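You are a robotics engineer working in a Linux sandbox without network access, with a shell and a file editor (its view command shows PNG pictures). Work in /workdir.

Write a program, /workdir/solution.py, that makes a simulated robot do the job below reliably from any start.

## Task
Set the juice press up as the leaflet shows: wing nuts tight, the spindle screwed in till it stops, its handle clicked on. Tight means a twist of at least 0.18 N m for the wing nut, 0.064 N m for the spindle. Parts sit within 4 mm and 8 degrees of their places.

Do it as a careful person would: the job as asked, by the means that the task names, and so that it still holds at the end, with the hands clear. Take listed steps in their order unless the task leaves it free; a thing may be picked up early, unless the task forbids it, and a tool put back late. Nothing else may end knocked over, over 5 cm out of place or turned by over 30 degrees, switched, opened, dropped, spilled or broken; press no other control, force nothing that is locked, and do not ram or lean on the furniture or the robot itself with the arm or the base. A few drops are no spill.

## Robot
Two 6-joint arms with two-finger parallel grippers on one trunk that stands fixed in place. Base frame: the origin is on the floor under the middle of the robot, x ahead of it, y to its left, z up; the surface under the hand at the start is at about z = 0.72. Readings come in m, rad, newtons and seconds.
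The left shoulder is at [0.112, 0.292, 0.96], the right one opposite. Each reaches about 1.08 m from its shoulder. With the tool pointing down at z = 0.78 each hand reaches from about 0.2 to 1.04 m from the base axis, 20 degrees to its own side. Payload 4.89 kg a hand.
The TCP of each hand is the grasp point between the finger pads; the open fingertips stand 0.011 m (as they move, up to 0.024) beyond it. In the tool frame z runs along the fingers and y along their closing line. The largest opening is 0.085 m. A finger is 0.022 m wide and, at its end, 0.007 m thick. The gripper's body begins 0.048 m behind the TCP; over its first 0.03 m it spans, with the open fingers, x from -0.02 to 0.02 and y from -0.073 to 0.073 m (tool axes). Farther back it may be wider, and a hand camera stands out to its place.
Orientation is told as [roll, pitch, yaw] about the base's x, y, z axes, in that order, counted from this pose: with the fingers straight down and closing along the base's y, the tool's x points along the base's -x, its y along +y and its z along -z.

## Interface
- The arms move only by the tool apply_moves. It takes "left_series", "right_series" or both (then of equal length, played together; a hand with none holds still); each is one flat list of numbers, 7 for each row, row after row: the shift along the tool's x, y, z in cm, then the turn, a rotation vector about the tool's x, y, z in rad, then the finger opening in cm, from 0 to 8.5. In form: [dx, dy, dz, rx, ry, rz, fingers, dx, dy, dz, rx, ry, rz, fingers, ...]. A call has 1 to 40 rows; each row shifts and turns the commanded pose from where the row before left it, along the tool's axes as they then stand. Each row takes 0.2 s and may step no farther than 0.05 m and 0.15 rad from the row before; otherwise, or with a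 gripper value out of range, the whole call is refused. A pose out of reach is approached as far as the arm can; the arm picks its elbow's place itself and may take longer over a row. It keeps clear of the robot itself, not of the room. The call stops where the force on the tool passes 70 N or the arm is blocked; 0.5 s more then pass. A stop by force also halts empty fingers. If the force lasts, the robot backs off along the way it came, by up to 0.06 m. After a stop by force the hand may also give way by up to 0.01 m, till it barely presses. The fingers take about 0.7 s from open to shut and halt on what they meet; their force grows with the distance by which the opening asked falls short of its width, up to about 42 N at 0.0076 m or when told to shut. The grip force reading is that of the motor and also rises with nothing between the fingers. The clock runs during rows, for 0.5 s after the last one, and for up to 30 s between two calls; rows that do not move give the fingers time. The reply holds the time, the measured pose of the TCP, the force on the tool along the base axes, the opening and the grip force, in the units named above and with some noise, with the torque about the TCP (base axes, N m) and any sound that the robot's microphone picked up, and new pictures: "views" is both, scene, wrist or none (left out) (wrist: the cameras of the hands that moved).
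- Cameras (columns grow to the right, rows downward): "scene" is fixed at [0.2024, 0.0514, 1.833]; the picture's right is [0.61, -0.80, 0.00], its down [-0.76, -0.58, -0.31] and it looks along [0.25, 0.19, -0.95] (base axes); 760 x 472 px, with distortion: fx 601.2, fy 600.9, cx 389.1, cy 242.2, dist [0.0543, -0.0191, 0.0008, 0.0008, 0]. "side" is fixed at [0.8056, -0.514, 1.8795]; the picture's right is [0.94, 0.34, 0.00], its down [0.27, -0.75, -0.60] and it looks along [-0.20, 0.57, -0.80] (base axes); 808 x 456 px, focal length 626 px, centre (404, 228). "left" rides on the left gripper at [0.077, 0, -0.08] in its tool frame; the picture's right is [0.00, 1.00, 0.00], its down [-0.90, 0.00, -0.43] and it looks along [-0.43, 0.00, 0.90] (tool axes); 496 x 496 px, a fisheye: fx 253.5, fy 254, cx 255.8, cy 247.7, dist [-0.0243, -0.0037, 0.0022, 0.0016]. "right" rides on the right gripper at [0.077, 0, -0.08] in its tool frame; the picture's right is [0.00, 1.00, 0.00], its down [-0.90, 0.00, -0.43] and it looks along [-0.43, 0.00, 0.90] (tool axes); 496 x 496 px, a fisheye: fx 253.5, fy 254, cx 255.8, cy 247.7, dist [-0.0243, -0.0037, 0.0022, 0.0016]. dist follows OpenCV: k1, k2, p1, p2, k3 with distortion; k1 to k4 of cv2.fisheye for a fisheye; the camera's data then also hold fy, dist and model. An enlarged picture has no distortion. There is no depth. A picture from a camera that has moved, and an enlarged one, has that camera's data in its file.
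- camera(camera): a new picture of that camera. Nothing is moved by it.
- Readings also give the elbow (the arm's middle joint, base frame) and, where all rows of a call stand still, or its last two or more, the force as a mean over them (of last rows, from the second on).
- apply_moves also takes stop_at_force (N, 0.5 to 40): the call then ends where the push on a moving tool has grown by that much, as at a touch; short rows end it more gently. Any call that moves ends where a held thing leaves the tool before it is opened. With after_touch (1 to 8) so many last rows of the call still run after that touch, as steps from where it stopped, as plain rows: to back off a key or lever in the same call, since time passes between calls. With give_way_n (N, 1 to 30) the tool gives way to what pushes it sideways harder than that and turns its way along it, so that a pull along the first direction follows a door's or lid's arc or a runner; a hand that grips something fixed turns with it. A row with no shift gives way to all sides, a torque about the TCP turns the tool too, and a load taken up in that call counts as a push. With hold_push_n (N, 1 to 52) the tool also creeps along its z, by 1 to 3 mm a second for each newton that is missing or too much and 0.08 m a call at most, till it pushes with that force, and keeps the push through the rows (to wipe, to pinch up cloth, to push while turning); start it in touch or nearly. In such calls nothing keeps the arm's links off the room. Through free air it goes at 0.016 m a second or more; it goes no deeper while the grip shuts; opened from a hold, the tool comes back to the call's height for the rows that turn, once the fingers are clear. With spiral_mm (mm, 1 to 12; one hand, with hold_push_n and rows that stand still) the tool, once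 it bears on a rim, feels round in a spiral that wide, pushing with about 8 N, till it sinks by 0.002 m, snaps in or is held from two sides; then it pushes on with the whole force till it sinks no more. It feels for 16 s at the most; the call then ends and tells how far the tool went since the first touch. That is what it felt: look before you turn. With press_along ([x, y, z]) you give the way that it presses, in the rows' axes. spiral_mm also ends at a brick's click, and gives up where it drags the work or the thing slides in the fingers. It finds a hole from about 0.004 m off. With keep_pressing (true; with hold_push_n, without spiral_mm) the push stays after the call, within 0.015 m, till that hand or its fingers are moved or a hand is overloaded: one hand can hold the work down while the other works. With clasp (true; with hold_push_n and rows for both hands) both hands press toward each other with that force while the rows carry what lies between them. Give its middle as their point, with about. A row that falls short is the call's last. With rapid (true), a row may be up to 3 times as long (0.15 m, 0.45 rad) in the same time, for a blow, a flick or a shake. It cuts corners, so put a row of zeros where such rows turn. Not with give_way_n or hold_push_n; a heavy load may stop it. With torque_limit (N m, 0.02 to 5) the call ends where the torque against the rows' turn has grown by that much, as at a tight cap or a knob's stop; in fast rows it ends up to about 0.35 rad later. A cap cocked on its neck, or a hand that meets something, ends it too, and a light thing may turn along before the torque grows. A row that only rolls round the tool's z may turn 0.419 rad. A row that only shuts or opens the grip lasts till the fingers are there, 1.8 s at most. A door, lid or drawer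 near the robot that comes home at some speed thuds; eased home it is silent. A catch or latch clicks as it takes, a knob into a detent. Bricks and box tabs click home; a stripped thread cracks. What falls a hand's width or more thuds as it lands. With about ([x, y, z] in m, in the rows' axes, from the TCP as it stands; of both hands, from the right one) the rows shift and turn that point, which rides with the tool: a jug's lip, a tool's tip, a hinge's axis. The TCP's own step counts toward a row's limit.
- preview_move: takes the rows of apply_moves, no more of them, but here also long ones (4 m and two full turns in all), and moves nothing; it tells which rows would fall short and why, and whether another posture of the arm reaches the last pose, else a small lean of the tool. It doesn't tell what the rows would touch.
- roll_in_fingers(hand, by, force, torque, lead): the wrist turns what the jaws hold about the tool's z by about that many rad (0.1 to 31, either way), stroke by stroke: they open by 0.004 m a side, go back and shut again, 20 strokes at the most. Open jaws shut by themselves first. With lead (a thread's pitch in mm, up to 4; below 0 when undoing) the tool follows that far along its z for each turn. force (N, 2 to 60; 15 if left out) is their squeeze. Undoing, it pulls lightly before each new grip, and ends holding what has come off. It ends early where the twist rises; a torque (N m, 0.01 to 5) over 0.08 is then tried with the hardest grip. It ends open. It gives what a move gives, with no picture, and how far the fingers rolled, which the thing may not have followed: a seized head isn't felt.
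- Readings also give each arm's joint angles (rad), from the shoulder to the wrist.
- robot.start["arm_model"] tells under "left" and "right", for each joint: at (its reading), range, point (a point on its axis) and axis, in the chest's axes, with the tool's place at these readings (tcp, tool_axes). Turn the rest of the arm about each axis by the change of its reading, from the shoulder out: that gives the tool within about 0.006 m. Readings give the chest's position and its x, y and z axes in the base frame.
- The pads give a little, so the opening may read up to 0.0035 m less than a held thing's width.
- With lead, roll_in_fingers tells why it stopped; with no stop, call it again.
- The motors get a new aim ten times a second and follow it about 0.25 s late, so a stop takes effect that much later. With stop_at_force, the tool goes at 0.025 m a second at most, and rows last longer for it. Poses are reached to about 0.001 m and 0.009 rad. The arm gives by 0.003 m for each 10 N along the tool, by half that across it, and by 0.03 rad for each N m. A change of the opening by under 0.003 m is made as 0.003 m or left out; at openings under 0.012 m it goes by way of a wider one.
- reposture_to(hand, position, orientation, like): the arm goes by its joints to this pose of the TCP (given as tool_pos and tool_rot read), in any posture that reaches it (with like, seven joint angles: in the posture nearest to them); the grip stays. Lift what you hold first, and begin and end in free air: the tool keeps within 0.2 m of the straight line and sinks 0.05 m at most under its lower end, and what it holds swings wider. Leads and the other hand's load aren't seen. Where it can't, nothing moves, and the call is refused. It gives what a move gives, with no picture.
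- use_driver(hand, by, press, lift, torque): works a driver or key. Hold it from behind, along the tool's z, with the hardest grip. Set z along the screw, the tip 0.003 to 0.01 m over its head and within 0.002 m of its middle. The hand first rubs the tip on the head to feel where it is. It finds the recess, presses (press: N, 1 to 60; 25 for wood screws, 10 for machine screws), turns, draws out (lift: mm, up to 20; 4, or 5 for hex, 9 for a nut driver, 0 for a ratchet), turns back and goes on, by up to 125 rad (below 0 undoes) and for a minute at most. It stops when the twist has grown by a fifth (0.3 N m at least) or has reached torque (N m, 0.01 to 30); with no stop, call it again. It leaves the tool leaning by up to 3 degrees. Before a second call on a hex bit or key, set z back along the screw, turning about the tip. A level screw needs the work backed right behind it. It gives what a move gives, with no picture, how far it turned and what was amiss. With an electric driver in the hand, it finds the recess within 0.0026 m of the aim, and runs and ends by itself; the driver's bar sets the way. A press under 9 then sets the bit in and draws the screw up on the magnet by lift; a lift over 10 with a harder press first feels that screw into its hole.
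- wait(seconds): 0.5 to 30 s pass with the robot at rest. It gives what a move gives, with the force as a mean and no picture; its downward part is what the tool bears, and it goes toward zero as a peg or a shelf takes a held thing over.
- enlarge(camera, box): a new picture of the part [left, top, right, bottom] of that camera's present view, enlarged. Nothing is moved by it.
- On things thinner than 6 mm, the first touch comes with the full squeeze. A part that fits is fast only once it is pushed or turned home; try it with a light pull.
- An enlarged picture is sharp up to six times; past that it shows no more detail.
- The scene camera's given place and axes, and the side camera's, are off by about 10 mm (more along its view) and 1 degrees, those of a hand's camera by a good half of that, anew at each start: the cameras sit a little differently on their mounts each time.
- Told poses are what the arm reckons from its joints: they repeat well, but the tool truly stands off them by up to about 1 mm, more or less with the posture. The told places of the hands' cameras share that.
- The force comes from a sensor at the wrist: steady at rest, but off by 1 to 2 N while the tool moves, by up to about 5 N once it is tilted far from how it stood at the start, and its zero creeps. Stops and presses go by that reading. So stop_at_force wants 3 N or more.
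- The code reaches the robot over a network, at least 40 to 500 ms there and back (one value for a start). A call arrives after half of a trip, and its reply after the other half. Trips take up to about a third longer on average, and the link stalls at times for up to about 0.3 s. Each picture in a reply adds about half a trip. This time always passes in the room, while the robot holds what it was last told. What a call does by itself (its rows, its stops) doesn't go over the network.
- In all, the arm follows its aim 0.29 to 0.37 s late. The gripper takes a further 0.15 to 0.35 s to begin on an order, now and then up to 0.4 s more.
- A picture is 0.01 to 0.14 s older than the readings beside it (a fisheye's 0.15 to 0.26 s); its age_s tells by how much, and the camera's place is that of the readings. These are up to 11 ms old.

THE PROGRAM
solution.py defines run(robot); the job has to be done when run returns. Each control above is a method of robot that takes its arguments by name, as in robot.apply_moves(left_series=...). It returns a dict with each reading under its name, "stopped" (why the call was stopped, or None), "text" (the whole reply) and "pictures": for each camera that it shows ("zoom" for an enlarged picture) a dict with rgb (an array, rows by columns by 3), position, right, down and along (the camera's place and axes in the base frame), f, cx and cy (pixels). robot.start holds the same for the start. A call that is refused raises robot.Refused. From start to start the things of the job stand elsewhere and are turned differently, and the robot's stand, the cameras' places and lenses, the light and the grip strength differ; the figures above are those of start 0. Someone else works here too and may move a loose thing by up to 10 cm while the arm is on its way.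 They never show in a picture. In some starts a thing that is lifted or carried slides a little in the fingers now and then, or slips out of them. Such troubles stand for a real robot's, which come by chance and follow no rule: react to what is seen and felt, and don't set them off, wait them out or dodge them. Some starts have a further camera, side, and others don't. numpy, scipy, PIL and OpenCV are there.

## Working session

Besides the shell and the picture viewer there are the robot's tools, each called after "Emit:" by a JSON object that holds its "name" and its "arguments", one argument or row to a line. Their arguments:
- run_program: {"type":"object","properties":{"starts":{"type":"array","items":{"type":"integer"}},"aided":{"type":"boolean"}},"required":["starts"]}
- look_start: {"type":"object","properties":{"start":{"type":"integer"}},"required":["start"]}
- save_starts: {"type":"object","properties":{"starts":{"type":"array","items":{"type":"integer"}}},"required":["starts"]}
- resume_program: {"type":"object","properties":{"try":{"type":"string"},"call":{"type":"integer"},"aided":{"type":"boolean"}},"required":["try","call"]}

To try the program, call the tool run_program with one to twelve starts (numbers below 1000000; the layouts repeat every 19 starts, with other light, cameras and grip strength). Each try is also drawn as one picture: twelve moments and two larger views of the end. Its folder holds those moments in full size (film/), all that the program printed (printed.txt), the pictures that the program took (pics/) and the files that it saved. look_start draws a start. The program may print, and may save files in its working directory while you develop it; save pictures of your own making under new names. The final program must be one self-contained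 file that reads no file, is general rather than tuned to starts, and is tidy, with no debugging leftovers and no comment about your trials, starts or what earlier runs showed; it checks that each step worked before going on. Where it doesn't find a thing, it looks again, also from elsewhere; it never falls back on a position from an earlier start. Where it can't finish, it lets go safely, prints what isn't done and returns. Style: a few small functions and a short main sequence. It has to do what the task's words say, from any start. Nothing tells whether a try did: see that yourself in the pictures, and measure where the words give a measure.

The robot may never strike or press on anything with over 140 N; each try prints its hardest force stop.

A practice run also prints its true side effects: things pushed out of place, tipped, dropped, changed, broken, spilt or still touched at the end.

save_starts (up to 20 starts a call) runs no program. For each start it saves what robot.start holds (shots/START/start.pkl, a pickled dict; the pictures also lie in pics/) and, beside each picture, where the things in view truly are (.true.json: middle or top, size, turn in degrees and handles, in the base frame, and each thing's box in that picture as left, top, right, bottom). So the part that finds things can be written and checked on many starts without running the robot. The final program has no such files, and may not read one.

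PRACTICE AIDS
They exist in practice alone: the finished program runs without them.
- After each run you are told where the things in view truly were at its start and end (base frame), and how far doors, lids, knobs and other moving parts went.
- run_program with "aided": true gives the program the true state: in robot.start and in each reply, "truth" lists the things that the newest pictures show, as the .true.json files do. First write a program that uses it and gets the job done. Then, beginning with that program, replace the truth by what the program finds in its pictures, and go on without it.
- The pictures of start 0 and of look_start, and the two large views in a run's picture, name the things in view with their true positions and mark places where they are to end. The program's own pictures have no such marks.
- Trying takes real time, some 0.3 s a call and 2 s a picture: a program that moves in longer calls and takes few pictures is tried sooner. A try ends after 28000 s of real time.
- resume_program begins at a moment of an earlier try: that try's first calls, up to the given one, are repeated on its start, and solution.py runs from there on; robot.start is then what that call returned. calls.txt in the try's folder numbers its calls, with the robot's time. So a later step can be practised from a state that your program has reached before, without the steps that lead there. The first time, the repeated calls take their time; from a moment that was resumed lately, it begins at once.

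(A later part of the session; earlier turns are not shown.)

Emit:
{"name": "run_program", "arguments": {
  "starts": [37,38,39,40,41,42,43,44,45,46,47,48]
}}

```text
start 37: the program ran to its end; ended at 520 s after 230 calls; force stops 0; side effects: none; picture: runs/022_start37/film.png
truly, at the start (base frame, m): juice beaker middle [0.434, 0.304, 0.741], turned 15.0 degrees; juice pan middle [0.663, 0.475, 0.732], turned -123.0 degrees; drain disc middle [0.365, 0.121, 0.725], turned 123.0 degrees; press basket middle [0.352, 0.547, 0.757], turned 143.0 degrees; pressing plate middle [0.487, 0.434, 0.736], turned 161.0 degrees; cross beam middle [0.786, -0.045, 0.744], turned 7.0 degrees; washer middle [0.495, 0.082, 0.738], turned -90.0 degrees; washer middle [0.495, 0.017, 0.738], turned -90.0 degrees; wing nut middle [0.6, -0.084, 0.729], turned 165.0 degrees; wing nut middle [0.536, 0.151, 0.73], turned 88.0 degrees; spindle middle [0.585, -0.043, 0.784], turned -90.0 degrees; press handle middle [0.349, 0.003, 0.729], turned 142.0 degrees; parts board middle [0.617, 0.022, 0.74], turned -90.0 degrees; cone sieve middle [0.57, -0.164, 0.76], turned 89.0 degrees; mill seal middle [0.66, -0.14, 0.76], turned -13.0 degrees; brass collar middle [0.645, -0.195, 0.76], turned -124.0 degrees
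truly, at the end (base frame, m): juice beaker middle [0.534, 0.262, 0.753], turned -32.0 degrees; juice pan middle [0.612, 0.262, 0.794], turned -91.0 degrees; drain disc middle [0.626, 0.262, 0.791], turned 60.0 degrees; press basket middle [0.627, 0.261, 0.828], turned 23.0 degrees; pressing plate middle [0.626, 0.261, 0.865], turned -140.0 degrees; cross beam middle [0.746, 0.011, 0.742], turned 6.0 degrees; washer middle [0.495, 0.082, 0.738], turned -90.0 degrees; washer middle [0.495, 0.017, 0.738], turned -90.0 degrees; wing nut middle [0.6, -0.084, 0.729], turned 165.0 degrees; wing nut middle [0.536, 0.151, 0.73], turned 88.0 degrees; spindle middle [0.585, -0.043, 0.784], turned -90.0 degrees; press handle middle [0.349, 0.003, 0.729], turned 142.0 degrees
cross beam, attempt 1: the arm did not arrive: dropped on purpose
cross beam, attempt 2: the cross beam is not in the hand
cross beam, attempt 3: the cross beam cannot be reached
cross beam, attempt 4: the cross beam cannot be reached
cross beam, attempt 5: the cross beam cannot be reached
cross beam, attempt 6: the cross beam cannot be reached
cross beam, attempt 7: the cross beam cannot be reached
cross beam, attempt 8: the cross beam cannot be reached
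cross beam, attempt 9: the cross beam cannot be reached
Stopped: the cross beam could not be fitted. Not fitted: cross beam, washer, washer, wing nut, wing nut, spindle, handle

start 38: the program ran to its end; ended at 595 s after 226 calls; force stops 2, the hardest at 70 N; side effects: none; picture: runs/022_start38/film.png
truly, at the start (base frame, m): juice beaker middle [0.422, 0.457, 0.741], turned -54.0 degrees; juice pan middle [0.623, 0.44, 0.732], turned 19.0 degrees; drain disc middle [0.378, 0.183, 0.725], turned -52.0 degrees; press basket middle [0.324, 0.316, 0.757], turned 106.0 degrees; pressing plate middle [0.552, 0.585, 0.736], turned -8.0 degrees; cross beam middle [0.69, 0.022, 0.751], turned -90.0 degrees; washer middle [0.445, 0.082, 0.738], turned -90.0 degrees; washer middle [0.445, 0.017, 0.738], turned -90.0 degrees; wing nut middle [0.68, 0.163, 0.728], turned 125.0 degrees; wing nut middle [0.563, -0.079, 0.736], turned 1.0 degrees; spindle middle [0.535, -0.043, 0.784], turned -90.0 degrees; press handle middle [0.678, 0.265, 0.729], turned 69.0 degrees; mill seal middle [0.61, -0.14, 0.76], turned -13.0 degrees; parts board middle [0.567, 0.022, 0.74], turned -90.0 degrees; cone sieve middle [0.52, -0.164, 0.76], turned 89.0 degrees; brass collar middle [0.595, -0.195, 0.76], turned -124.0 degrees
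truly, at the end (base frame, m): juice beaker middle [0.485, 0.261, 0.753], turned -111.0 degrees; juice pan middle [0.562, 0.262, 0.794], turned -90.0 degrees; drain disc middle [0.577, 0.262, 0.791], turned 81.0 degrees; press basket middle [0.411, 0.278, 0.777], turned 94.0 degrees; pressing plate middle [0.552, 0.585, 0.736], turned -8.0 degrees; cross beam middle [0.69, 0.022, 0.751], turned -90.0 degrees; washer middle [0.445, 0.082, 0.738], turned -90.0 degrees; washer middle [0.445, 0.017, 0.738], turned -90.0 degrees; wing nut middle [0.68, 0.163, 0.728], turned 125.0 degrees; wing nut middle [0.563, -0.079, 0.736], turned 1.0 degrees; spindle middle [0.535, -0.043, 0.784], turned -90.0 degrees; press handle middle [0.678, 0.265, 0.729], turned 69.0 degrees
beaker, attempt 1: the arm did not arrive: dropped on purpose
beaker, attempt 2: the beaker is not in the hand
basket, attempt 1: the arm did not arrive: dropped on purpose
basket, attempt 2: the basket is not in the hand
basket, attempt 3: the arm did not arrive: None
basket, attempt 4: the arm did not arrive: None
basket, attempt 5: the arm did not arrive: stopped in row 10 (left hand): the force on the tool passed its limit at 70 N (the readings are from after the stop) (hand on the other arm); the commanded pose is now the measured one
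basket, attempt 6: the arm did not arrive: None
basket, attempt 7: the arm did not arrive: None
basket, attempt 8: the arm did not arrive: stopped in row 10 (right hand): the force on the tool passed its limit at 70 N (the readings are from after the stop) (hand on the other arm); the commanded pose is now the measured one
basket, attempt 9: the arm did not arrive: None
Stopped: the basket could not be fitted. Not fitted: basket, pressing plate, cross beam, washer, washer, wing nut, wing nut, spindle, handle

start 39: the program ran to its end; ended at 1922 s after 948 calls; force stops 0; side effects: none; picture: runs/022_start39/film.png
truly, at the start (base frame, m): juice beaker middle [0.436, 0.496, 0.741], turned 162.0 degrees; juice pan middle [0.7, 0.5, 0.732], turned -95.0 degrees; drain disc middle [0.601, 0.16, 0.733], turned -26.0 degrees; press basket middle [0.395, 0.344, 0.757], turned -108.0 degrees; pressing plate middle [0.562, 0.518, 0.736], turned -16.0 degrees; cross beam middle [0.709, 0.007, 0.746], turned -8.0 degrees; washer middle [0.495, 0.132, 0.738], turned -90.0 degrees; washer middle [0.495, 0.067, 0.738], turned -90.0 degrees; wing nut middle [0.358, -0.02, 0.728], turned 179.0 degrees; wing nut middle [0.362, 0.182, 0.728], turned 51.0 degrees; spindle middle [0.585, 0.007, 0.784], turned -90.0 degrees; press handle middle [0.739, 0.228, 0.729], turned -112.0 degrees; cone sieve middle [0.57, -0.114, 0.76], turned 89.0 degrees; auger middle [0.49, -0.164, 0.76], turned -96.0 degrees; mill seal middle [0.66, -0.09, 0.76], turned -13.0 degrees; brass collar middle [0.645, -0.145, 0.76], turned -124.0 degrees
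truly, at the end (base frame, m): juice beaker middle [0.534, 0.312, 0.753], turned 82.0 degrees; juice pan middle [0.611, 0.312, 0.794], turned -91.0 degrees; drain disc middle [0.625, 0.311, 0.791], turned -146.0 degrees; press basket middle [0.626, 0.312, 0.828], turned 12.0 degrees; pressing plate middle [0.626, 0.311, 0.865], turned -77.0 degrees; cross beam middle [0.624, 0.312, 0.928], turned -90.0 degrees; washer middle [0.499, 0.132, 0.74], turned -76.0 degrees; washer middle [0.492, 0.066, 0.738], turned -89.0 degrees; wing nut middle [0.358, -0.02, 0.728], turned 179.0 degrees; wing nut middle [0.362, 0.182, 0.728], turned 51.0 degrees; spindle middle [0.583, 0.007, 0.784], turned -89.0 degrees; press handle middle [0.739, 0.228, 0.729], turned -112.0 degrees
drain disc, attempt 1: the arm did not arrive: dropped on purpose
drain disc, attempt 2: the drain disc is not in the hand
drain disc, attempt 3: the washer is not in the hand
basket, attempt 1: the arm did not arrive: dropped on purpose
basket, attempt 2: the basket is not in the hand
washer, attempt 1: the washer cannot be reached
washer, attempt 2: the washer cannot be reached
washer, attempt 3: the washer cannot be reached
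washer, attempt 4: the washer was not found
washer, attempt 5: the washer was not found
washer, attempt 6: the washer was not found
washer, attempt 7: the washer was not found
washer, attempt 8: the washer was not found
washer, attempt 9: the washer was not found
Stopped: the washer could not be fitted. Not fitted: washer, washer, wing nut, wing nut, spindle, handle

start 40: the program ran to its end; ended at 1991 s after 876 calls; force stops 0; side effects: none; picture: runs/022_start40/film.png
truly, at the start (base frame, m): juice beaker middle [0.422, 0.52, 0.741], turned 93.0 degrees; juice pan middle [0.734, 0.385, 0.732], turned -97.0 degrees; drain disc middle [0.44, 0.033, 0.725], turned 154.0 degrees; press basket middle [0.401, 0.276, 0.757], turned 131.0 degrees; pressing plate middle [0.743, 0.502, 0.736], turned -89.0 degrees; cross beam middle [0.485, -0.033, 0.742], turned 121.0 degrees; washer middle [0.526, 0.04, 0.738], turned -89.0 degrees; washer middle [0.527, -0.025, 0.738], turned -89.0 degrees; wing nut middle [0.735, -0.09, 0.736], turned -103.0 degrees; wing nut middle [0.541, 0.187, 0.729], turned 163.0 degrees; spindle middle [0.618, -0.084, 0.784], turned -89.0 degrees; press handle middle [0.681, 0.062, 0.737], turned 39.0 degrees
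truly, at the end (base frame, m): juice beaker middle [0.584, 0.213, 0.753], turned -13.0 degrees; juice pan middle [0.661, 0.213, 0.794], turned -90.0 degrees; drain disc middle [0.675, 0.212, 0.791], turned -105.0 degrees; press basket middle [0.675, 0.211, 0.828], turned 41.0 degrees; pressing plate middle [0.674, 0.211, 0.865], turned -29.0 degrees; cross beam middle [0.675, 0.212, 0.928], turned -90.0 degrees; washer middle [0.675, 0.291, 0.932], turned 16.0 degrees; washer middle [0.674, 0.134, 0.932], turned -106.0 degrees; wing nut middle [0.675, 0.29, 0.944], turned -114.0 degrees; wing nut middle [0.675, 0.134, 0.944], turned -87.0 degrees; spindle middle [0.675, 0.212, 0.939], turned 2.0 degrees; press handle middle [0.404, 0.212, 0.729], turned 0.0 degrees
drain disc, attempt 1: the arm did not arrive: dropped on purpose
drain disc, attempt 2: the cross beam is not in the hand
drain disc, attempt 3: the washer is not in the hand
drain disc, attempt 4: the washer is not in the hand
pressing plate, attempt 1: the arm did not arrive: dropped on purpose
pressing plate, attempt 2: the pressing plate is not in the hand
wing nut, attempt 1: the arm did not arrive: dropped on purpose
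wing nut, attempt 2: the wing nut is not in the hand
wing nut, attempt 1: the arm did not arrive: dropped on purpose
wing nut, attempt 2: the wing nut is not in the hand
handle, attempt 1: the arm did not arrive: dropped on purpose
handle, attempt 2: the handle is not in the hand
handle, attempt 3: the handle did not go down into its place
handle, attempt 4: the handle did not go down into its place
handle, attempt 5: the handle did not go down into its place
handle, attempt 6: the handle did not go down into its place
handle, attempt 7: the handle did not go down into its place
handle, attempt 8: the handle did not go down into its place
handle, attempt 9: the handle did not go down into its place
Stopped: the handle could not be fitted. Not fitted: handle

start 41: the program ran to its end; ended at 1748 s after 859 calls; force stops 1, the hardest at 102 N; side effects: none; picture: runs/022_start41/film.png
truly, at the start (base frame, m): juice beaker middle [0.491, 0.372, 0.741], turned -82.0 degrees; juice pan middle [0.718, 0.438, 0.732], turned 83.0 degrees; drain disc middle [0.401, -0.04, 0.725], turned -136.0 degrees; press basket middle [0.382, 0.423, 0.757], turned 160.0 degrees; pressing plate middle [0.541, 0.52, 0.736], turned -94.0 degrees; cross beam middle [0.498, 0.076, 0.747], turned -10.0 degrees; washer middle [0.545, 0.082, 0.739], turned -90.0 degrees; washer middle [0.545, 0.017, 0.738], turned -90.0 degrees; wing nut middle [0.877, -0.019, 0.728], turned 22.0 degrees; wing nut middle [0.797, 0.213, 0.728], turned -93.0 degrees; spindle middle [0.635, -0.043, 0.784], turned -90.0 degrees; press handle middle [0.453, 0.21, 0.729], turned 90.0 degrees
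truly, at the end (base frame, m): juice beaker middle [0.584, 0.262, 0.753], turned -127.0 degrees; juice pan middle [0.661, 0.261, 0.794], turned -89.0 degrees; drain disc middle [0.675, 0.261, 0.791], turned -75.0 degrees; press basket middle [0.675, 0.262, 0.828], turned -109.0 degrees; pressing plate middle [0.676, 0.261, 0.865], turned -120.0 degrees; cross beam middle [0.676, 0.262, 0.928], turned -90.0 degrees; washer middle [0.674, 0.34, 0.932], turned -165.0 degrees; washer middle [0.675, 0.184, 0.932], turned -16.0 degrees; wing nut middle [0.675, 0.184, 0.944], turned -88.0 degrees; wing nut middle [0.675, 0.34, 0.944], turned -163.0 degrees; spindle middle [0.675, 0.261, 0.937], turned 78.0 degrees; press handle middle [0.453, 0.21, 0.729], turned 90.0 degrees
pan, attempt 1: the arm did not arrive: dropped on purpose
pan, attempt 2: the pan is not in the hand
drain disc, attempt 1: the arm did not arrive: dropped on purpose
drain disc, attempt 2: the drain disc is not in the hand
pressing plate, attempt 1: the pressing plate cannot be reached
pressing plate, attempt 2: the pressing plate cannot be reached
pressing plate, attempt 3: the pressing plate cannot be reached
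pressing plate, attempt 4: the pressing plate cannot be reached
cross beam, attempt 1: the arm did not arrive: dropped on purpose
cross beam, attempt 2: the cross beam is not in the hand
washer, attempt 1: the arm did not arrive: dropped on purpose
washer, attempt 2: the washer is not in the hand
washer, attempt 1: the washer is not in the hand
spindle, attempt 1: the arm did not arrive: dropped on purpose
spindle, attempt 2: the spindle is not in the hand
spindle, attempt 3: the arm did not arrive: stopped in row 7 (left hand): the force on the tool passed its limit at 102 N (the readings are from after the stop); the commanded pose is now the measured one
spindle, attempt 4: the spindle cannot be reached
spindle, attempt 5: the spindle cannot be reached
spindle, attempt 6: the spindle cannot be reached
spindle, attempt 7: the spindle cannot be reached
spindle, attempt 8: the spindle cannot be reached
spindle, attempt 9: the spindle cannot be reached
Stopped: the spindle could not be fitted. Not fitted: spindle, handle

start 42: the program ran to its end; ended at 1961 s after 950 calls; force stops 0; side effects: none; picture: runs/022_start42/film.png
truly, at the start (base frame, m): juice beaker middle [0.809, 0.399, 0.741], turned -1.0 degrees; juice pan middle [0.789, 0.528, 0.732], turned -47.0 degrees; drain disc middle [0.513, 0.125, 0.725], turned 12.0 degrees; press basket middle [0.636, 0.421, 0.757], turned -89.0 degrees; pressing plate middle [0.499, 0.414, 0.736], turned 92.0 degrees; cross beam middle [0.572, 0.059, 0.746], turned 89.0 degrees; washer middle [0.592, 0.082, 0.739], turned -91.0 degrees; washer middle [0.593, 0.017, 0.74], turned -90.0 degrees; wing nut middle [0.418, 0.07, 0.728], turned 166.0 degrees; wing nut middle [0.649, 0.023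, 0.736], turned 125.0 degrees; spindle middle [0.685, -0.043, 0.784], turned -90.0 degrees; press handle middle [0.807, 0.198, 0.734], turned 165.0 degrees; auger middle [0.59, -0.214, 0.76], turned -96.0 degrees; cone sieve middle [0.67, -0.164, 0.76], turned 89.0 degrees
truly, at the end (base frame, m): juice beaker middle [0.634, 0.262, 0.753], turned -55.0 degrees; juice pan middle [0.71, 0.262, 0.794], turned -90.0 degrees; drain disc middle [0.725, 0.262, 0.791], turned 15.0 degrees; press basket middle [0.725, 0.261, 0.828], turned -91.0 degrees; pressing plate middle [0.725, 0.261, 0.865], turned 152.0 degrees; cross beam middle [0.725, 0.262, 0.928], turned -90.0 degrees; washer middle [0.725, 0.183, 0.932], turned -180.0 degrees; washer middle [0.725, 0.34, 0.932], turned -151.0 degrees; wing nut middle [0.725, 0.34, 0.944], turned -116.0 degrees; wing nut middle [0.725, 0.184, 0.944], turned 47.0 degrees; spindle middle [0.725, 0.262, 0.939], turned 37.0 degrees; press handle middle [0.804, 0.151, 0.729], turned -166.0 degrees
pan, attempt 1: the arm did not arrive: dropped on purpose
pan, attempt 2: the pan is not in the hand
cross beam, attempt 1: the cross beam cannot be reached
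cross beam, attempt 2: the cross beam cannot be reached
cross beam, attempt 3: the cross beam cannot be reached
cross beam, attempt 4: the cross beam cannot be reached
cross beam, attempt 5: the cross beam cannot be reached
washer, attempt 1: the arm did not arrive: dropped on purpose
washer, attempt 2: the washer is not in the hand
wing nut, attempt 1: the arm did not arrive: dropped on purpose
wing nut, attempt 2: the wing nut is not in the hand
handle, attempt 1: the arm did not arrive: dropped on purpose
handle, attempt 2: the handle is not in the hand
handle, attempt 3: the handle cannot be reached
handle, attempt 4: the handle cannot be reached
handle, attempt 5: the handle cannot be reached
handle, attempt 6: the handle cannot be reached
handle, attempt 7: the handle cannot be reached
handle, attempt 8: the handle cannot be reached
handle, attempt 9: the handle cannot be reached
Stopped: the handle could not be fitted. Not fitted: handle

start 43: the program ran to its end; ended at 2211 s after 958 calls; force stops 0; side effects: press spindle was dropped, not set down; press beam was dropped, not set down; picture: runs/022_start43/film.png
truly, at the start (base frame, m): juice beaker middle [0.366, 0.485, 0.741], turned 83.0 degrees; juice pan middle [0.689, 0.469, 0.732], turned -86.0 degrees; drain disc middle [0.315, 0.133, 0.725], turned -165.0 degrees; press basket middle [0.408, 0.282, 0.757], turned -172.0 degrees; pressing plate middle [0.664, 0.592, 0.736], turned 169.0 degrees; cross beam middle [0.754, 0.188, 0.738], turned 86.0 degrees; washer middle [0.495, 0.082, 0.738], turned -90.0 degrees; washer middle [0.495, 0.017, 0.738], turned -90.0 degrees; wing nut middle [0.432, -0.048, 0.728], turned 177.0 degrees; wing nut middle [0.679, 0.141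, 0.728], turned -149.0 degrees; spindle middle [0.585, -0.043, 0.784], turned -90.0 degrees; press handle middle [0.595, 0.048, 0.737], turned -120.0 degrees; cone sieve middle [0.57, -0.164, 0.76], turned 89.0 degrees; auger middle [0.49, -0.214, 0.76], turned -96.0 degrees; parts board middle [0.618, 0.022, 0.74], turned -90.0 degrees
truly, at the end (base frame, m): juice beaker middle [0.534, 0.262, 0.753], turned 12.0 degrees; juice pan middle [0.612, 0.262, 0.794], turned -90.0 degrees; drain disc middle [0.625, 0.261, 0.791], turned 137.0 degrees; press basket middle [0.625, 0.262, 0.828], turned -155.0 degrees; pressing plate middle [0.624, 0.262, 0.865], turned 110.0 degrees; cross beam middle [0.625, 0.261, 0.928], turned 90.0 degrees; washer middle [0.625, 0.183, 0.932], turned -180.0 degrees; washer middle [0.625, 0.339, 0.932], turned -165.0 degrees; wing nut middle [0.625, 0.184, 0.944], turned -130.0 degrees; wing nut middle [0.625, 0.34, 0.944], turned -116.0 degrees; spindle middle [0.636, 0.075, 0.738], turned 76.0 degrees; press handle middle [0.58, 0.044, 0.737], turned -148.0 degrees
basket, attempt 1: the basket slid in the fingers
basket, attempt 2: the arm did not arrive: dropped on purpose
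basket, attempt 3: the basket is not in the hand
cross beam, attempt 1: the arm did not arrive: dropped on purpose
cross beam, attempt 2: the cross beam is not in the hand
wing nut, attempt 1: the arm did not arrive: dropped on purpose
wing nut, attempt 2: the wing nut is not in the hand
spindle, attempt 1: the arm did not arrive: dropped on purpose
spindle, attempt 2: the spindle is not in the hand
spindle, attempt 3: the spindle cannot be reached
spindle, attempt 4: the spindle was not found
spindle, attempt 5: the spindle was not found
spindle, attempt 6: the spindle was not found
spindle, attempt 7: there is no free place to look from
spindle, attempt 8: there is no free place to look from
spindle, attempt 9: there is no free place to look from
Stopped: the spindle could not be fitted. Not fitted: spindle, handle

start 44: the program ran to its end; ended at 2589 s after 1211 calls; force stops 0; side effects: press beam was dropped, not set down; press spindle was dropped, not set down; press pan was dropped, not set down; picture: runs/022_start44/film.png
truly, at the start (base frame, m): juice beaker middle [0.486, 0.348, 0.741], turned -63.0 degrees; juice pan middle [0.819, 0.389, 0.732], turned -94.0 degrees; drain disc middle [0.73, 0.022, 0.733], turned -90.0 degrees; press basket middle [0.611, 0.496, 0.757], turned -53.0 degrees; pressing plate middle [0.97, 0.516, 0.736], turned -102.0 degrees; cross beam middle [0.719, 0.012, 0.752], turned -144.0 degrees; washer middle [0.645, 0.032, 0.738], turned -90.0 degrees; washer middle [0.645, -0.033, 0.739], turned -91.0 degrees; wing nut middle [0.929, -0.053, 0.728], turned -5.0 degrees; wing nut middle [0.916, -0.107, 0.736], turned 51.0 degrees; spindle middle [0.735, -0.093, 0.784], turned -90.0 degrees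; press handle middle [0.535, 0.15, 0.729], turned 152.0 degrees
truly, at the end (base frame, m): juice beaker middle [0.683, 0.212, 0.753], turned -90.0 degrees; juice pan middle [0.761, 0.212, 0.794], turned -91.0 degrees; drain disc middle [0.775, 0.212, 0.791], turned -29.0 degrees; press basket middle [0.775, 0.212, 0.828], turned -95.0 degrees; pressing plate middle [0.775, 0.212, 0.865], turned 143.0 degrees; cross beam middle [0.775, 0.212, 0.928], turned 90.0 degrees; washer middle [0.775, 0.134, 0.932], turned -180.0 degrees; washer middle [0.774, 0.29, 0.932], turned -165.0 degrees; wing nut middle [0.775, 0.134, 0.944], turned 47.0 degrees; wing nut middle [0.775, 0.29, 0.944], turned 60.0 degrees; spindle middle [0.744, 0.041, 0.738], turned -2.0 degrees; press handle middle [0.535, 0.151, 0.729], turned 150.0 degrees
pan, attempt 1: the arm did not arrive: dropped on purpose
pan, attempt 2: the pan is not in the hand
drain disc, attempt 1: the arm did not arrive: dropped on purpose
drain disc, attempt 2: the cross beam is not in the hand
pressing plate, attempt 1: the arm did not arrive: dropped on purpose
pressing plate, attempt 2: the pressing plate is not in the hand
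washer, attempt 1: the arm did not arrive: dropped on purpose
washer, attempt 2: the washer is not in the hand
wing nut, attempt 1: the arm did not arrive: stopped in row 11 (left hand): the held thing left the tool; the commanded pose is now the measured one
wing nut, attempt 2: the wing nut is not in the hand
wing nut, attempt 3: the wing nut is no longer there
wing nut, attempt 1: the wing nut cannot be reached
wing nut, attempt 2: the wing nut cannot be reached
spindle, attempt 1: the arm did not arrive: dropped on purpose
spindle, attempt 2: the spindle is not in the hand
spindle, attempt 3: the spindle was not found
spindle, attempt 4: the spindle was not found
spindle, attempt 5: the spindle cannot be reached
spindle, attempt 6: there is no free place to look from
spindle, attempt 7: there is no free place to look from
spindle, attempt 8: there is no free place to look from
spindle, attempt 9: there is no free place to look from
Stopped: the spindle could not be fitted. Not fitted: spindle, handle

start 45: the program ran to its end; ended at 1219 s after 589 calls; force stops 0; side effects: none; picture: runs/022_start45/film.png
truly, at the start (base frame, m): juice beaker middle [0.438, 0.496, 0.741], turned 45.0 degrees; juice pan middle [0.738, 0.434, 0.732], turned -80.0 degrees; drain disc middle [0.428, 0.103, 0.725], turned 45.0 degrees; press basket middle [0.52, 0.383, 0.757], turned 106.0 degrees; pressing plate middle [0.601, 0.496, 0.736], turned -180.0 degrees; cross beam middle [0.734, 0.087, 0.74], turned 40.0 degrees; washer middle [0.545, 0.032, 0.738], turned -90.0 degrees; washer middle [0.545, -0.033, 0.738], turned -90.0 degrees; wing nut middle [0.763, -0.027, 0.736], turned 144.0 degrees; wing nut middle [0.752, -0.089, 0.736],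 turned -125.0 degrees; spindle middle [0.635, -0.093, 0.784], turned -90.0 degrees; press handle middle [0.446, 0.236, 0.729], turned -144.0 degrees; cone sieve middle [0.62, -0.214, 0.76], turned 89.0 degrees; parts board middle [0.668, -0.028, 0.74], turned -90.0 degrees
truly, at the end (base frame, m): juice beaker middle [0.584, 0.212, 0.753], turned -59.0 degrees; juice pan middle [0.662, 0.212, 0.794], turned -90.0 degrees; drain disc middle [0.676, 0.212, 0.791], turned 105.0 degrees; press basket middle [0.401, 0.109, 0.764], turned 163.0 degrees; pressing plate middle [0.601, 0.496, 0.736], turned -180.0 degrees; cross beam middle [0.734, 0.087, 0.74], turned 40.0 degrees; washer middle [0.545, 0.032, 0.738], turned -90.0 degrees; washer middle [0.545, -0.033, 0.738], turned -90.0 degrees; wing nut middle [0.763, -0.027, 0.736], turned 144.0 degrees; wing nut middle [0.752, -0.089, 0.736], turned -125.0 degrees; spindle middle [0.635, -0.093, 0.784], turned -90.0 degrees; press handle middle [0.446, 0.236, 0.729], turned -144.0 degrees
drain disc, attempt 1: the arm did not arrive: dropped on purpose
drain disc, attempt 2: the drain disc is not in the hand
basket, attempt 1: the arm did not arrive: dropped on purpose
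basket, attempt 2: the basket is not in the hand
basket, attempt 3: the basket was not found
basket, attempt 4: the basket was not found
basket, attempt 5: the basket was not found
basket, attempt 6: the basket was not found
basket, attempt 7: the basket was not found
basket, attempt 8: the basket was not found
basket, attempt 9: the basket was not found
Stopped: the basket could not be fitted. Not fitted: basket, pressing plate, cross beam, washer, washer, wing nut, wing nut, spindle, handle

start 46: the program ran to its end; ended at 576 s after 256 calls; force stops 0; side effects: none; picture: runs/022_start46/film.png
truly, at the start (base frame, m): juice beaker middle [0.446, 0.442, 0.741], turned 20.0 degrees; juice pan middle [0.788, 0.416, 0.732], turned -86.0 degrees; drain disc middle [0.491, -0.033, 0.725], turned 178.0 degrees; press basket middle [0.504, 0.265, 0.757], turned -48.0 degrees; pressing plate middle [0.58, 0.399, 0.736], turned -148.0 degrees; cross beam middle [0.84, -0.028, 0.751], turned -90.0 degrees; washer middle [0.595, 0.032, 0.738], turned -90.0 degrees; washer middle [0.595, -0.033, 0.738], turned -90.0 degrees; wing nut middle [0.791, -0.041, 0.736], turned 49.0 degrees; wing nut middle [0.553, 0.027, 0.728], turned -101.0 degrees; spindle middle [0.685, -0.093, 0.784], turned -90.0 degrees; press handle middle [0.725, 0.067, 0.737], turned 28.0 degrees; auger middle [0.59, -0.264, 0.76], turned -96.0 degrees; cone sieve middle [0.67, -0.214, 0.76], turned 89.0 degrees
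truly, at the end (base frame, m): juice beaker middle [0.634, 0.212, 0.753], turned -25.0 degrees; juice pan middle [0.712, 0.212, 0.794], turned -90.0 degrees; drain disc middle [0.726, 0.213, 0.791], turned -137.0 degrees; press basket middle [0.727, 0.213, 0.828], turned -46.0 degrees; pressing plate middle [0.727, 0.214, 0.865], turned -88.0 degrees; cross beam middle [0.85, 0.068, 0.746], turned -59.0 degrees; washer middle [0.595, 0.032, 0.738], turned -90.0 degrees; washer middle [0.595, -0.033, 0.738], turned -90.0 degrees; wing nut middle [0.791, -0.041, 0.737], turned 49.0 degrees; wing nut middle [0.551, 0.027, 0.728], turned -102.0 degrees; spindle middle [0.685, -0.093, 0.784], turned -90.0 degrees; press handle middle [0.475, 0.212, 0.729], turned 0.0 degrees
cross beam, attempt 1: the arm did not arrive: dropped on purpose
cross beam, attempt 2: the cross beam is not in the hand
cross beam, attempt 3: the arm did not arrive: dropped on purpose
cross beam, attempt 4: the handle is not in the hand
cross beam, attempt 5: the cross beam cannot be reached
cross beam, attempt 6: the cross beam cannot be reached
cross beam, attempt 7: the cross beam cannot be reached
cross beam, attempt 8: the cross beam cannot be reached
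cross beam, attempt 9: the cross beam cannot be reached
Stopped: the cross beam could not be fitted. Not fitted: cross beam, washer, washer, wing nut, wing nut, spindle, handle

start 47: the program ran to its end; ended at 914 s after 404 calls; force stops 0; side effects: none; picture: runs/022_start47/film.png
truly, at the start (base frame, m): juice beaker middle [0.358, 0.287, 0.741], turned 56.0 degrees; juice pan middle [0.666, 0.5, 0.732], turned 55.0 degrees; drain disc middle [0.556, 0.076, 0.733], turned -172.0 degrees; press basket middle [0.474, 0.44, 0.757], turned -55.0 degrees; pressing plate middle [0.486, 0.561, 0.736], turned 91.0 degrees; cross beam middle [0.645, 0.117, 0.748], turned -35.0 degrees; washer middle [0.495, 0.082, 0.738], turned -90.0 degrees; washer middle [0.495, 0.017, 0.738], turned -90.0 degrees; wing nut middle [0.642, -0.004, 0.736], turned 109.0 degrees; wing nut middle [0.452, 0.249, 0.728], turned -52.0 degrees; spindle middle [0.585, -0.043, 0.784], turned -90.0 degrees; press handle middle [0.368, 0.061, 0.729], turned 130.0 degrees; parts board middle [0.618, 0.022, 0.74], turned -90.0 degrees; cone sieve middle [0.57, -0.164, 0.76], turned 89.0 degrees; mill seal middle [0.66, -0.14, 0.76], turned -13.0 degrees; brass collar middle [0.645, -0.195, 0.76], turned -124.0 degrees
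truly, at the end (base frame, m): juice beaker middle [0.535, 0.262, 0.753], turned -33.0 degrees; juice pan middle [0.611, 0.263, 0.794], turned -89.0 degrees; drain disc middle [0.626, 0.263, 0.791], turned -144.0 degrees; press basket middle [0.627, 0.263, 0.828], turned -56.0 degrees; pressing plate middle [0.626, 0.263, 0.865], turned 149.0 degrees; cross beam middle [0.626, 0.262, 0.928], turned 90.0 degrees; washer middle [0.495, 0.082, 0.738], turned -90.0 degrees; washer middle [0.61, 0.285, 0.858], turned -27.0 degrees; wing nut middle [0.642, -0.004, 0.737], turned 109.0 degrees; wing nut middle [0.452, 0.249, 0.728], turned -52.0 degrees; spindle middle [0.585, -0.043, 0.784], turned -90.0 degrees; press handle middle [0.368, 0.061, 0.729], turned 130.0 degrees
cross beam, attempt 1: the arm did not arrive: dropped on purpose
cross beam, attempt 2: the cross beam is not in the hand
washer, attempt 1: the arm did not arrive: dropped on purpose
washer, attempt 2: there is no room to set the washer down
washer, attempt 3: there is no room to set the washer down
washer, attempt 4: the washer is not in the hand
washer, attempt 5: the washer was not found
washer, attempt 6: the washer cannot be reached
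washer, attempt 7: the washer cannot be reached
washer, attempt 8: the washer cannot be reached
washer, attempt 9: the washer cannot be reached
Stopped: the washer could not be fitted. Not fitted: washer, washer, wing nut, wing nut, spindle, handle

start 48: the program ran to its end; ended at 683 s after 306 calls; force stops 0; side effects: none; picture: runs/022_start48/film.png
truly, at the start (base frame, m): juice beaker middle [0.616, 0.48, 0.741], turned -100.0 degrees; juice pan middle [0.927, 0.421, 0.732], turned -108.0 degrees; drain disc middle [0.651, -0.127, 0.725], turned -6.0 degrees; press basket middle [0.671, 0.263, 0.757], turned 148.0 degrees; pressing plate middle [0.782, 0.447, 0.736], turned 86.0 degrees; cross beam middle [0.959, 0.089, 0.743], turned 83.0 degrees; washer middle [0.745, 0.032, 0.738], turned -90.0 degrees; washer middle [0.745, -0.033, 0.738], turned -90.0 degrees; wing nut middle [0.605, 0.081, 0.728], turned 163.0 degrees; wing nut middle [0.889, -0.005, 0.736], turned -162.0 degrees; spindle middle [0.835, -0.093, 0.784], turned -90.0 degrees; press handle middle [0.869, 0.074, 0.737], turned -47.0 degrees
truly, at the end (base frame, m): juice beaker middle [0.784, 0.212, 0.753], turned 141.0 degrees; juice pan middle [0.861, 0.213, 0.794], turned -90.0 degrees; drain disc middle [0.874, 0.213, 0.791], turned -51.0 degrees; press basket middle [0.874, 0.214, 0.828], turned 76.0 degrees; pressing plate middle [0.874, 0.216, 0.865], turned -171.0 degrees; cross beam middle [0.926, 0.136, 0.78], turned -10.0 degrees; washer middle [0.745, 0.032, 0.738], turned -90.0 degrees; washer middle [0.745, -0.033, 0.738], turned -90.0 degrees; wing nut middle [0.605, 0.081, 0.728], turned 163.0 degrees; wing nut middle [0.889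, -0.005, 0.736], turned -162.0 degrees; spindle middle [0.835, -0.093, 0.784], turned -90.0 degrees; press handle middle [0.647, 0.163, 0.729], turned -165.0 degrees
cross beam, attempt 1: the arm did not arrive: dropped on purpose
cross beam, attempt 2: the cross beam is not in the hand
cross beam, attempt 3: the arm did not arrive: dropped on purpose
cross beam, attempt 4: the handle is not in the hand
cross beam, attempt 5: the cross beam cannot be reached
cross beam, attempt 6: the cross beam cannot be reached
cross beam, attempt 7: the cross beam cannot be reached
cross beam, attempt 8: the cross beam cannot be reached
cross beam, attempt 9: the cross beam cannot be reached
Stopped: the cross beam could not be fitted. Not fitted: cross beam, washer, washer, wing nut, wing nut, spindle, handle
```

```bash
cd /workdir; wc -l src/*.py; ls; ls dev
```

```text
   25 src/00_head.py
  171 src/10_geom.py
  119 src/20_models.py
  173 src/30_view.py
   92 src/40_find.py
  142 src/50_hand.py
  133 src/60_cell.py
  207 src/70_survey.py
  140 src/80_grips.py
  151 src/85_handle.py
   96 src/87_fasten.py
  133 src/90_steps.py
 1582 total
all_truth.txt
dev
pics
runs
shots
solution.py
src
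start0
ba0.py
base.py
best_019.py
best_021.py
bias.py
build.py
cal.pkl
close0.pkl
close1.pkl
close10.pkl
close11.pkl
close12.pkl
close13.pkl
close2.pkl
close3.pkl
close4.pkl
close5.pkl
close6.pkl
close8.pkl
closeups.py
dims.py
drop.py
evalclose.py
evalfind.py
evalplan.py
exp1.py
exp10.py
exp2.py
exp3.py
exp4.py
exp5.py
exp6.py
exp7.py
exp8.py
exp9.py
found0.pkl
found1.pkl
found10.pkl
found11.pkl
found12.pkl
found13.pkl
found2.pkl
found3.pkl
found4.pkl
found5.pkl
found6.pkl
found8.pkl
full.py
hooks.py
lens9.pkl
lint.py
meas0.py
meas1.py
meas2.py
meas3.py
mont.py
n.sh
pads.py
recal.py
replay.py
resume.py
room.py
room2.py
sets.py
stock.py
sub.py
sum.sh
tri.py
view.py
why.py
```

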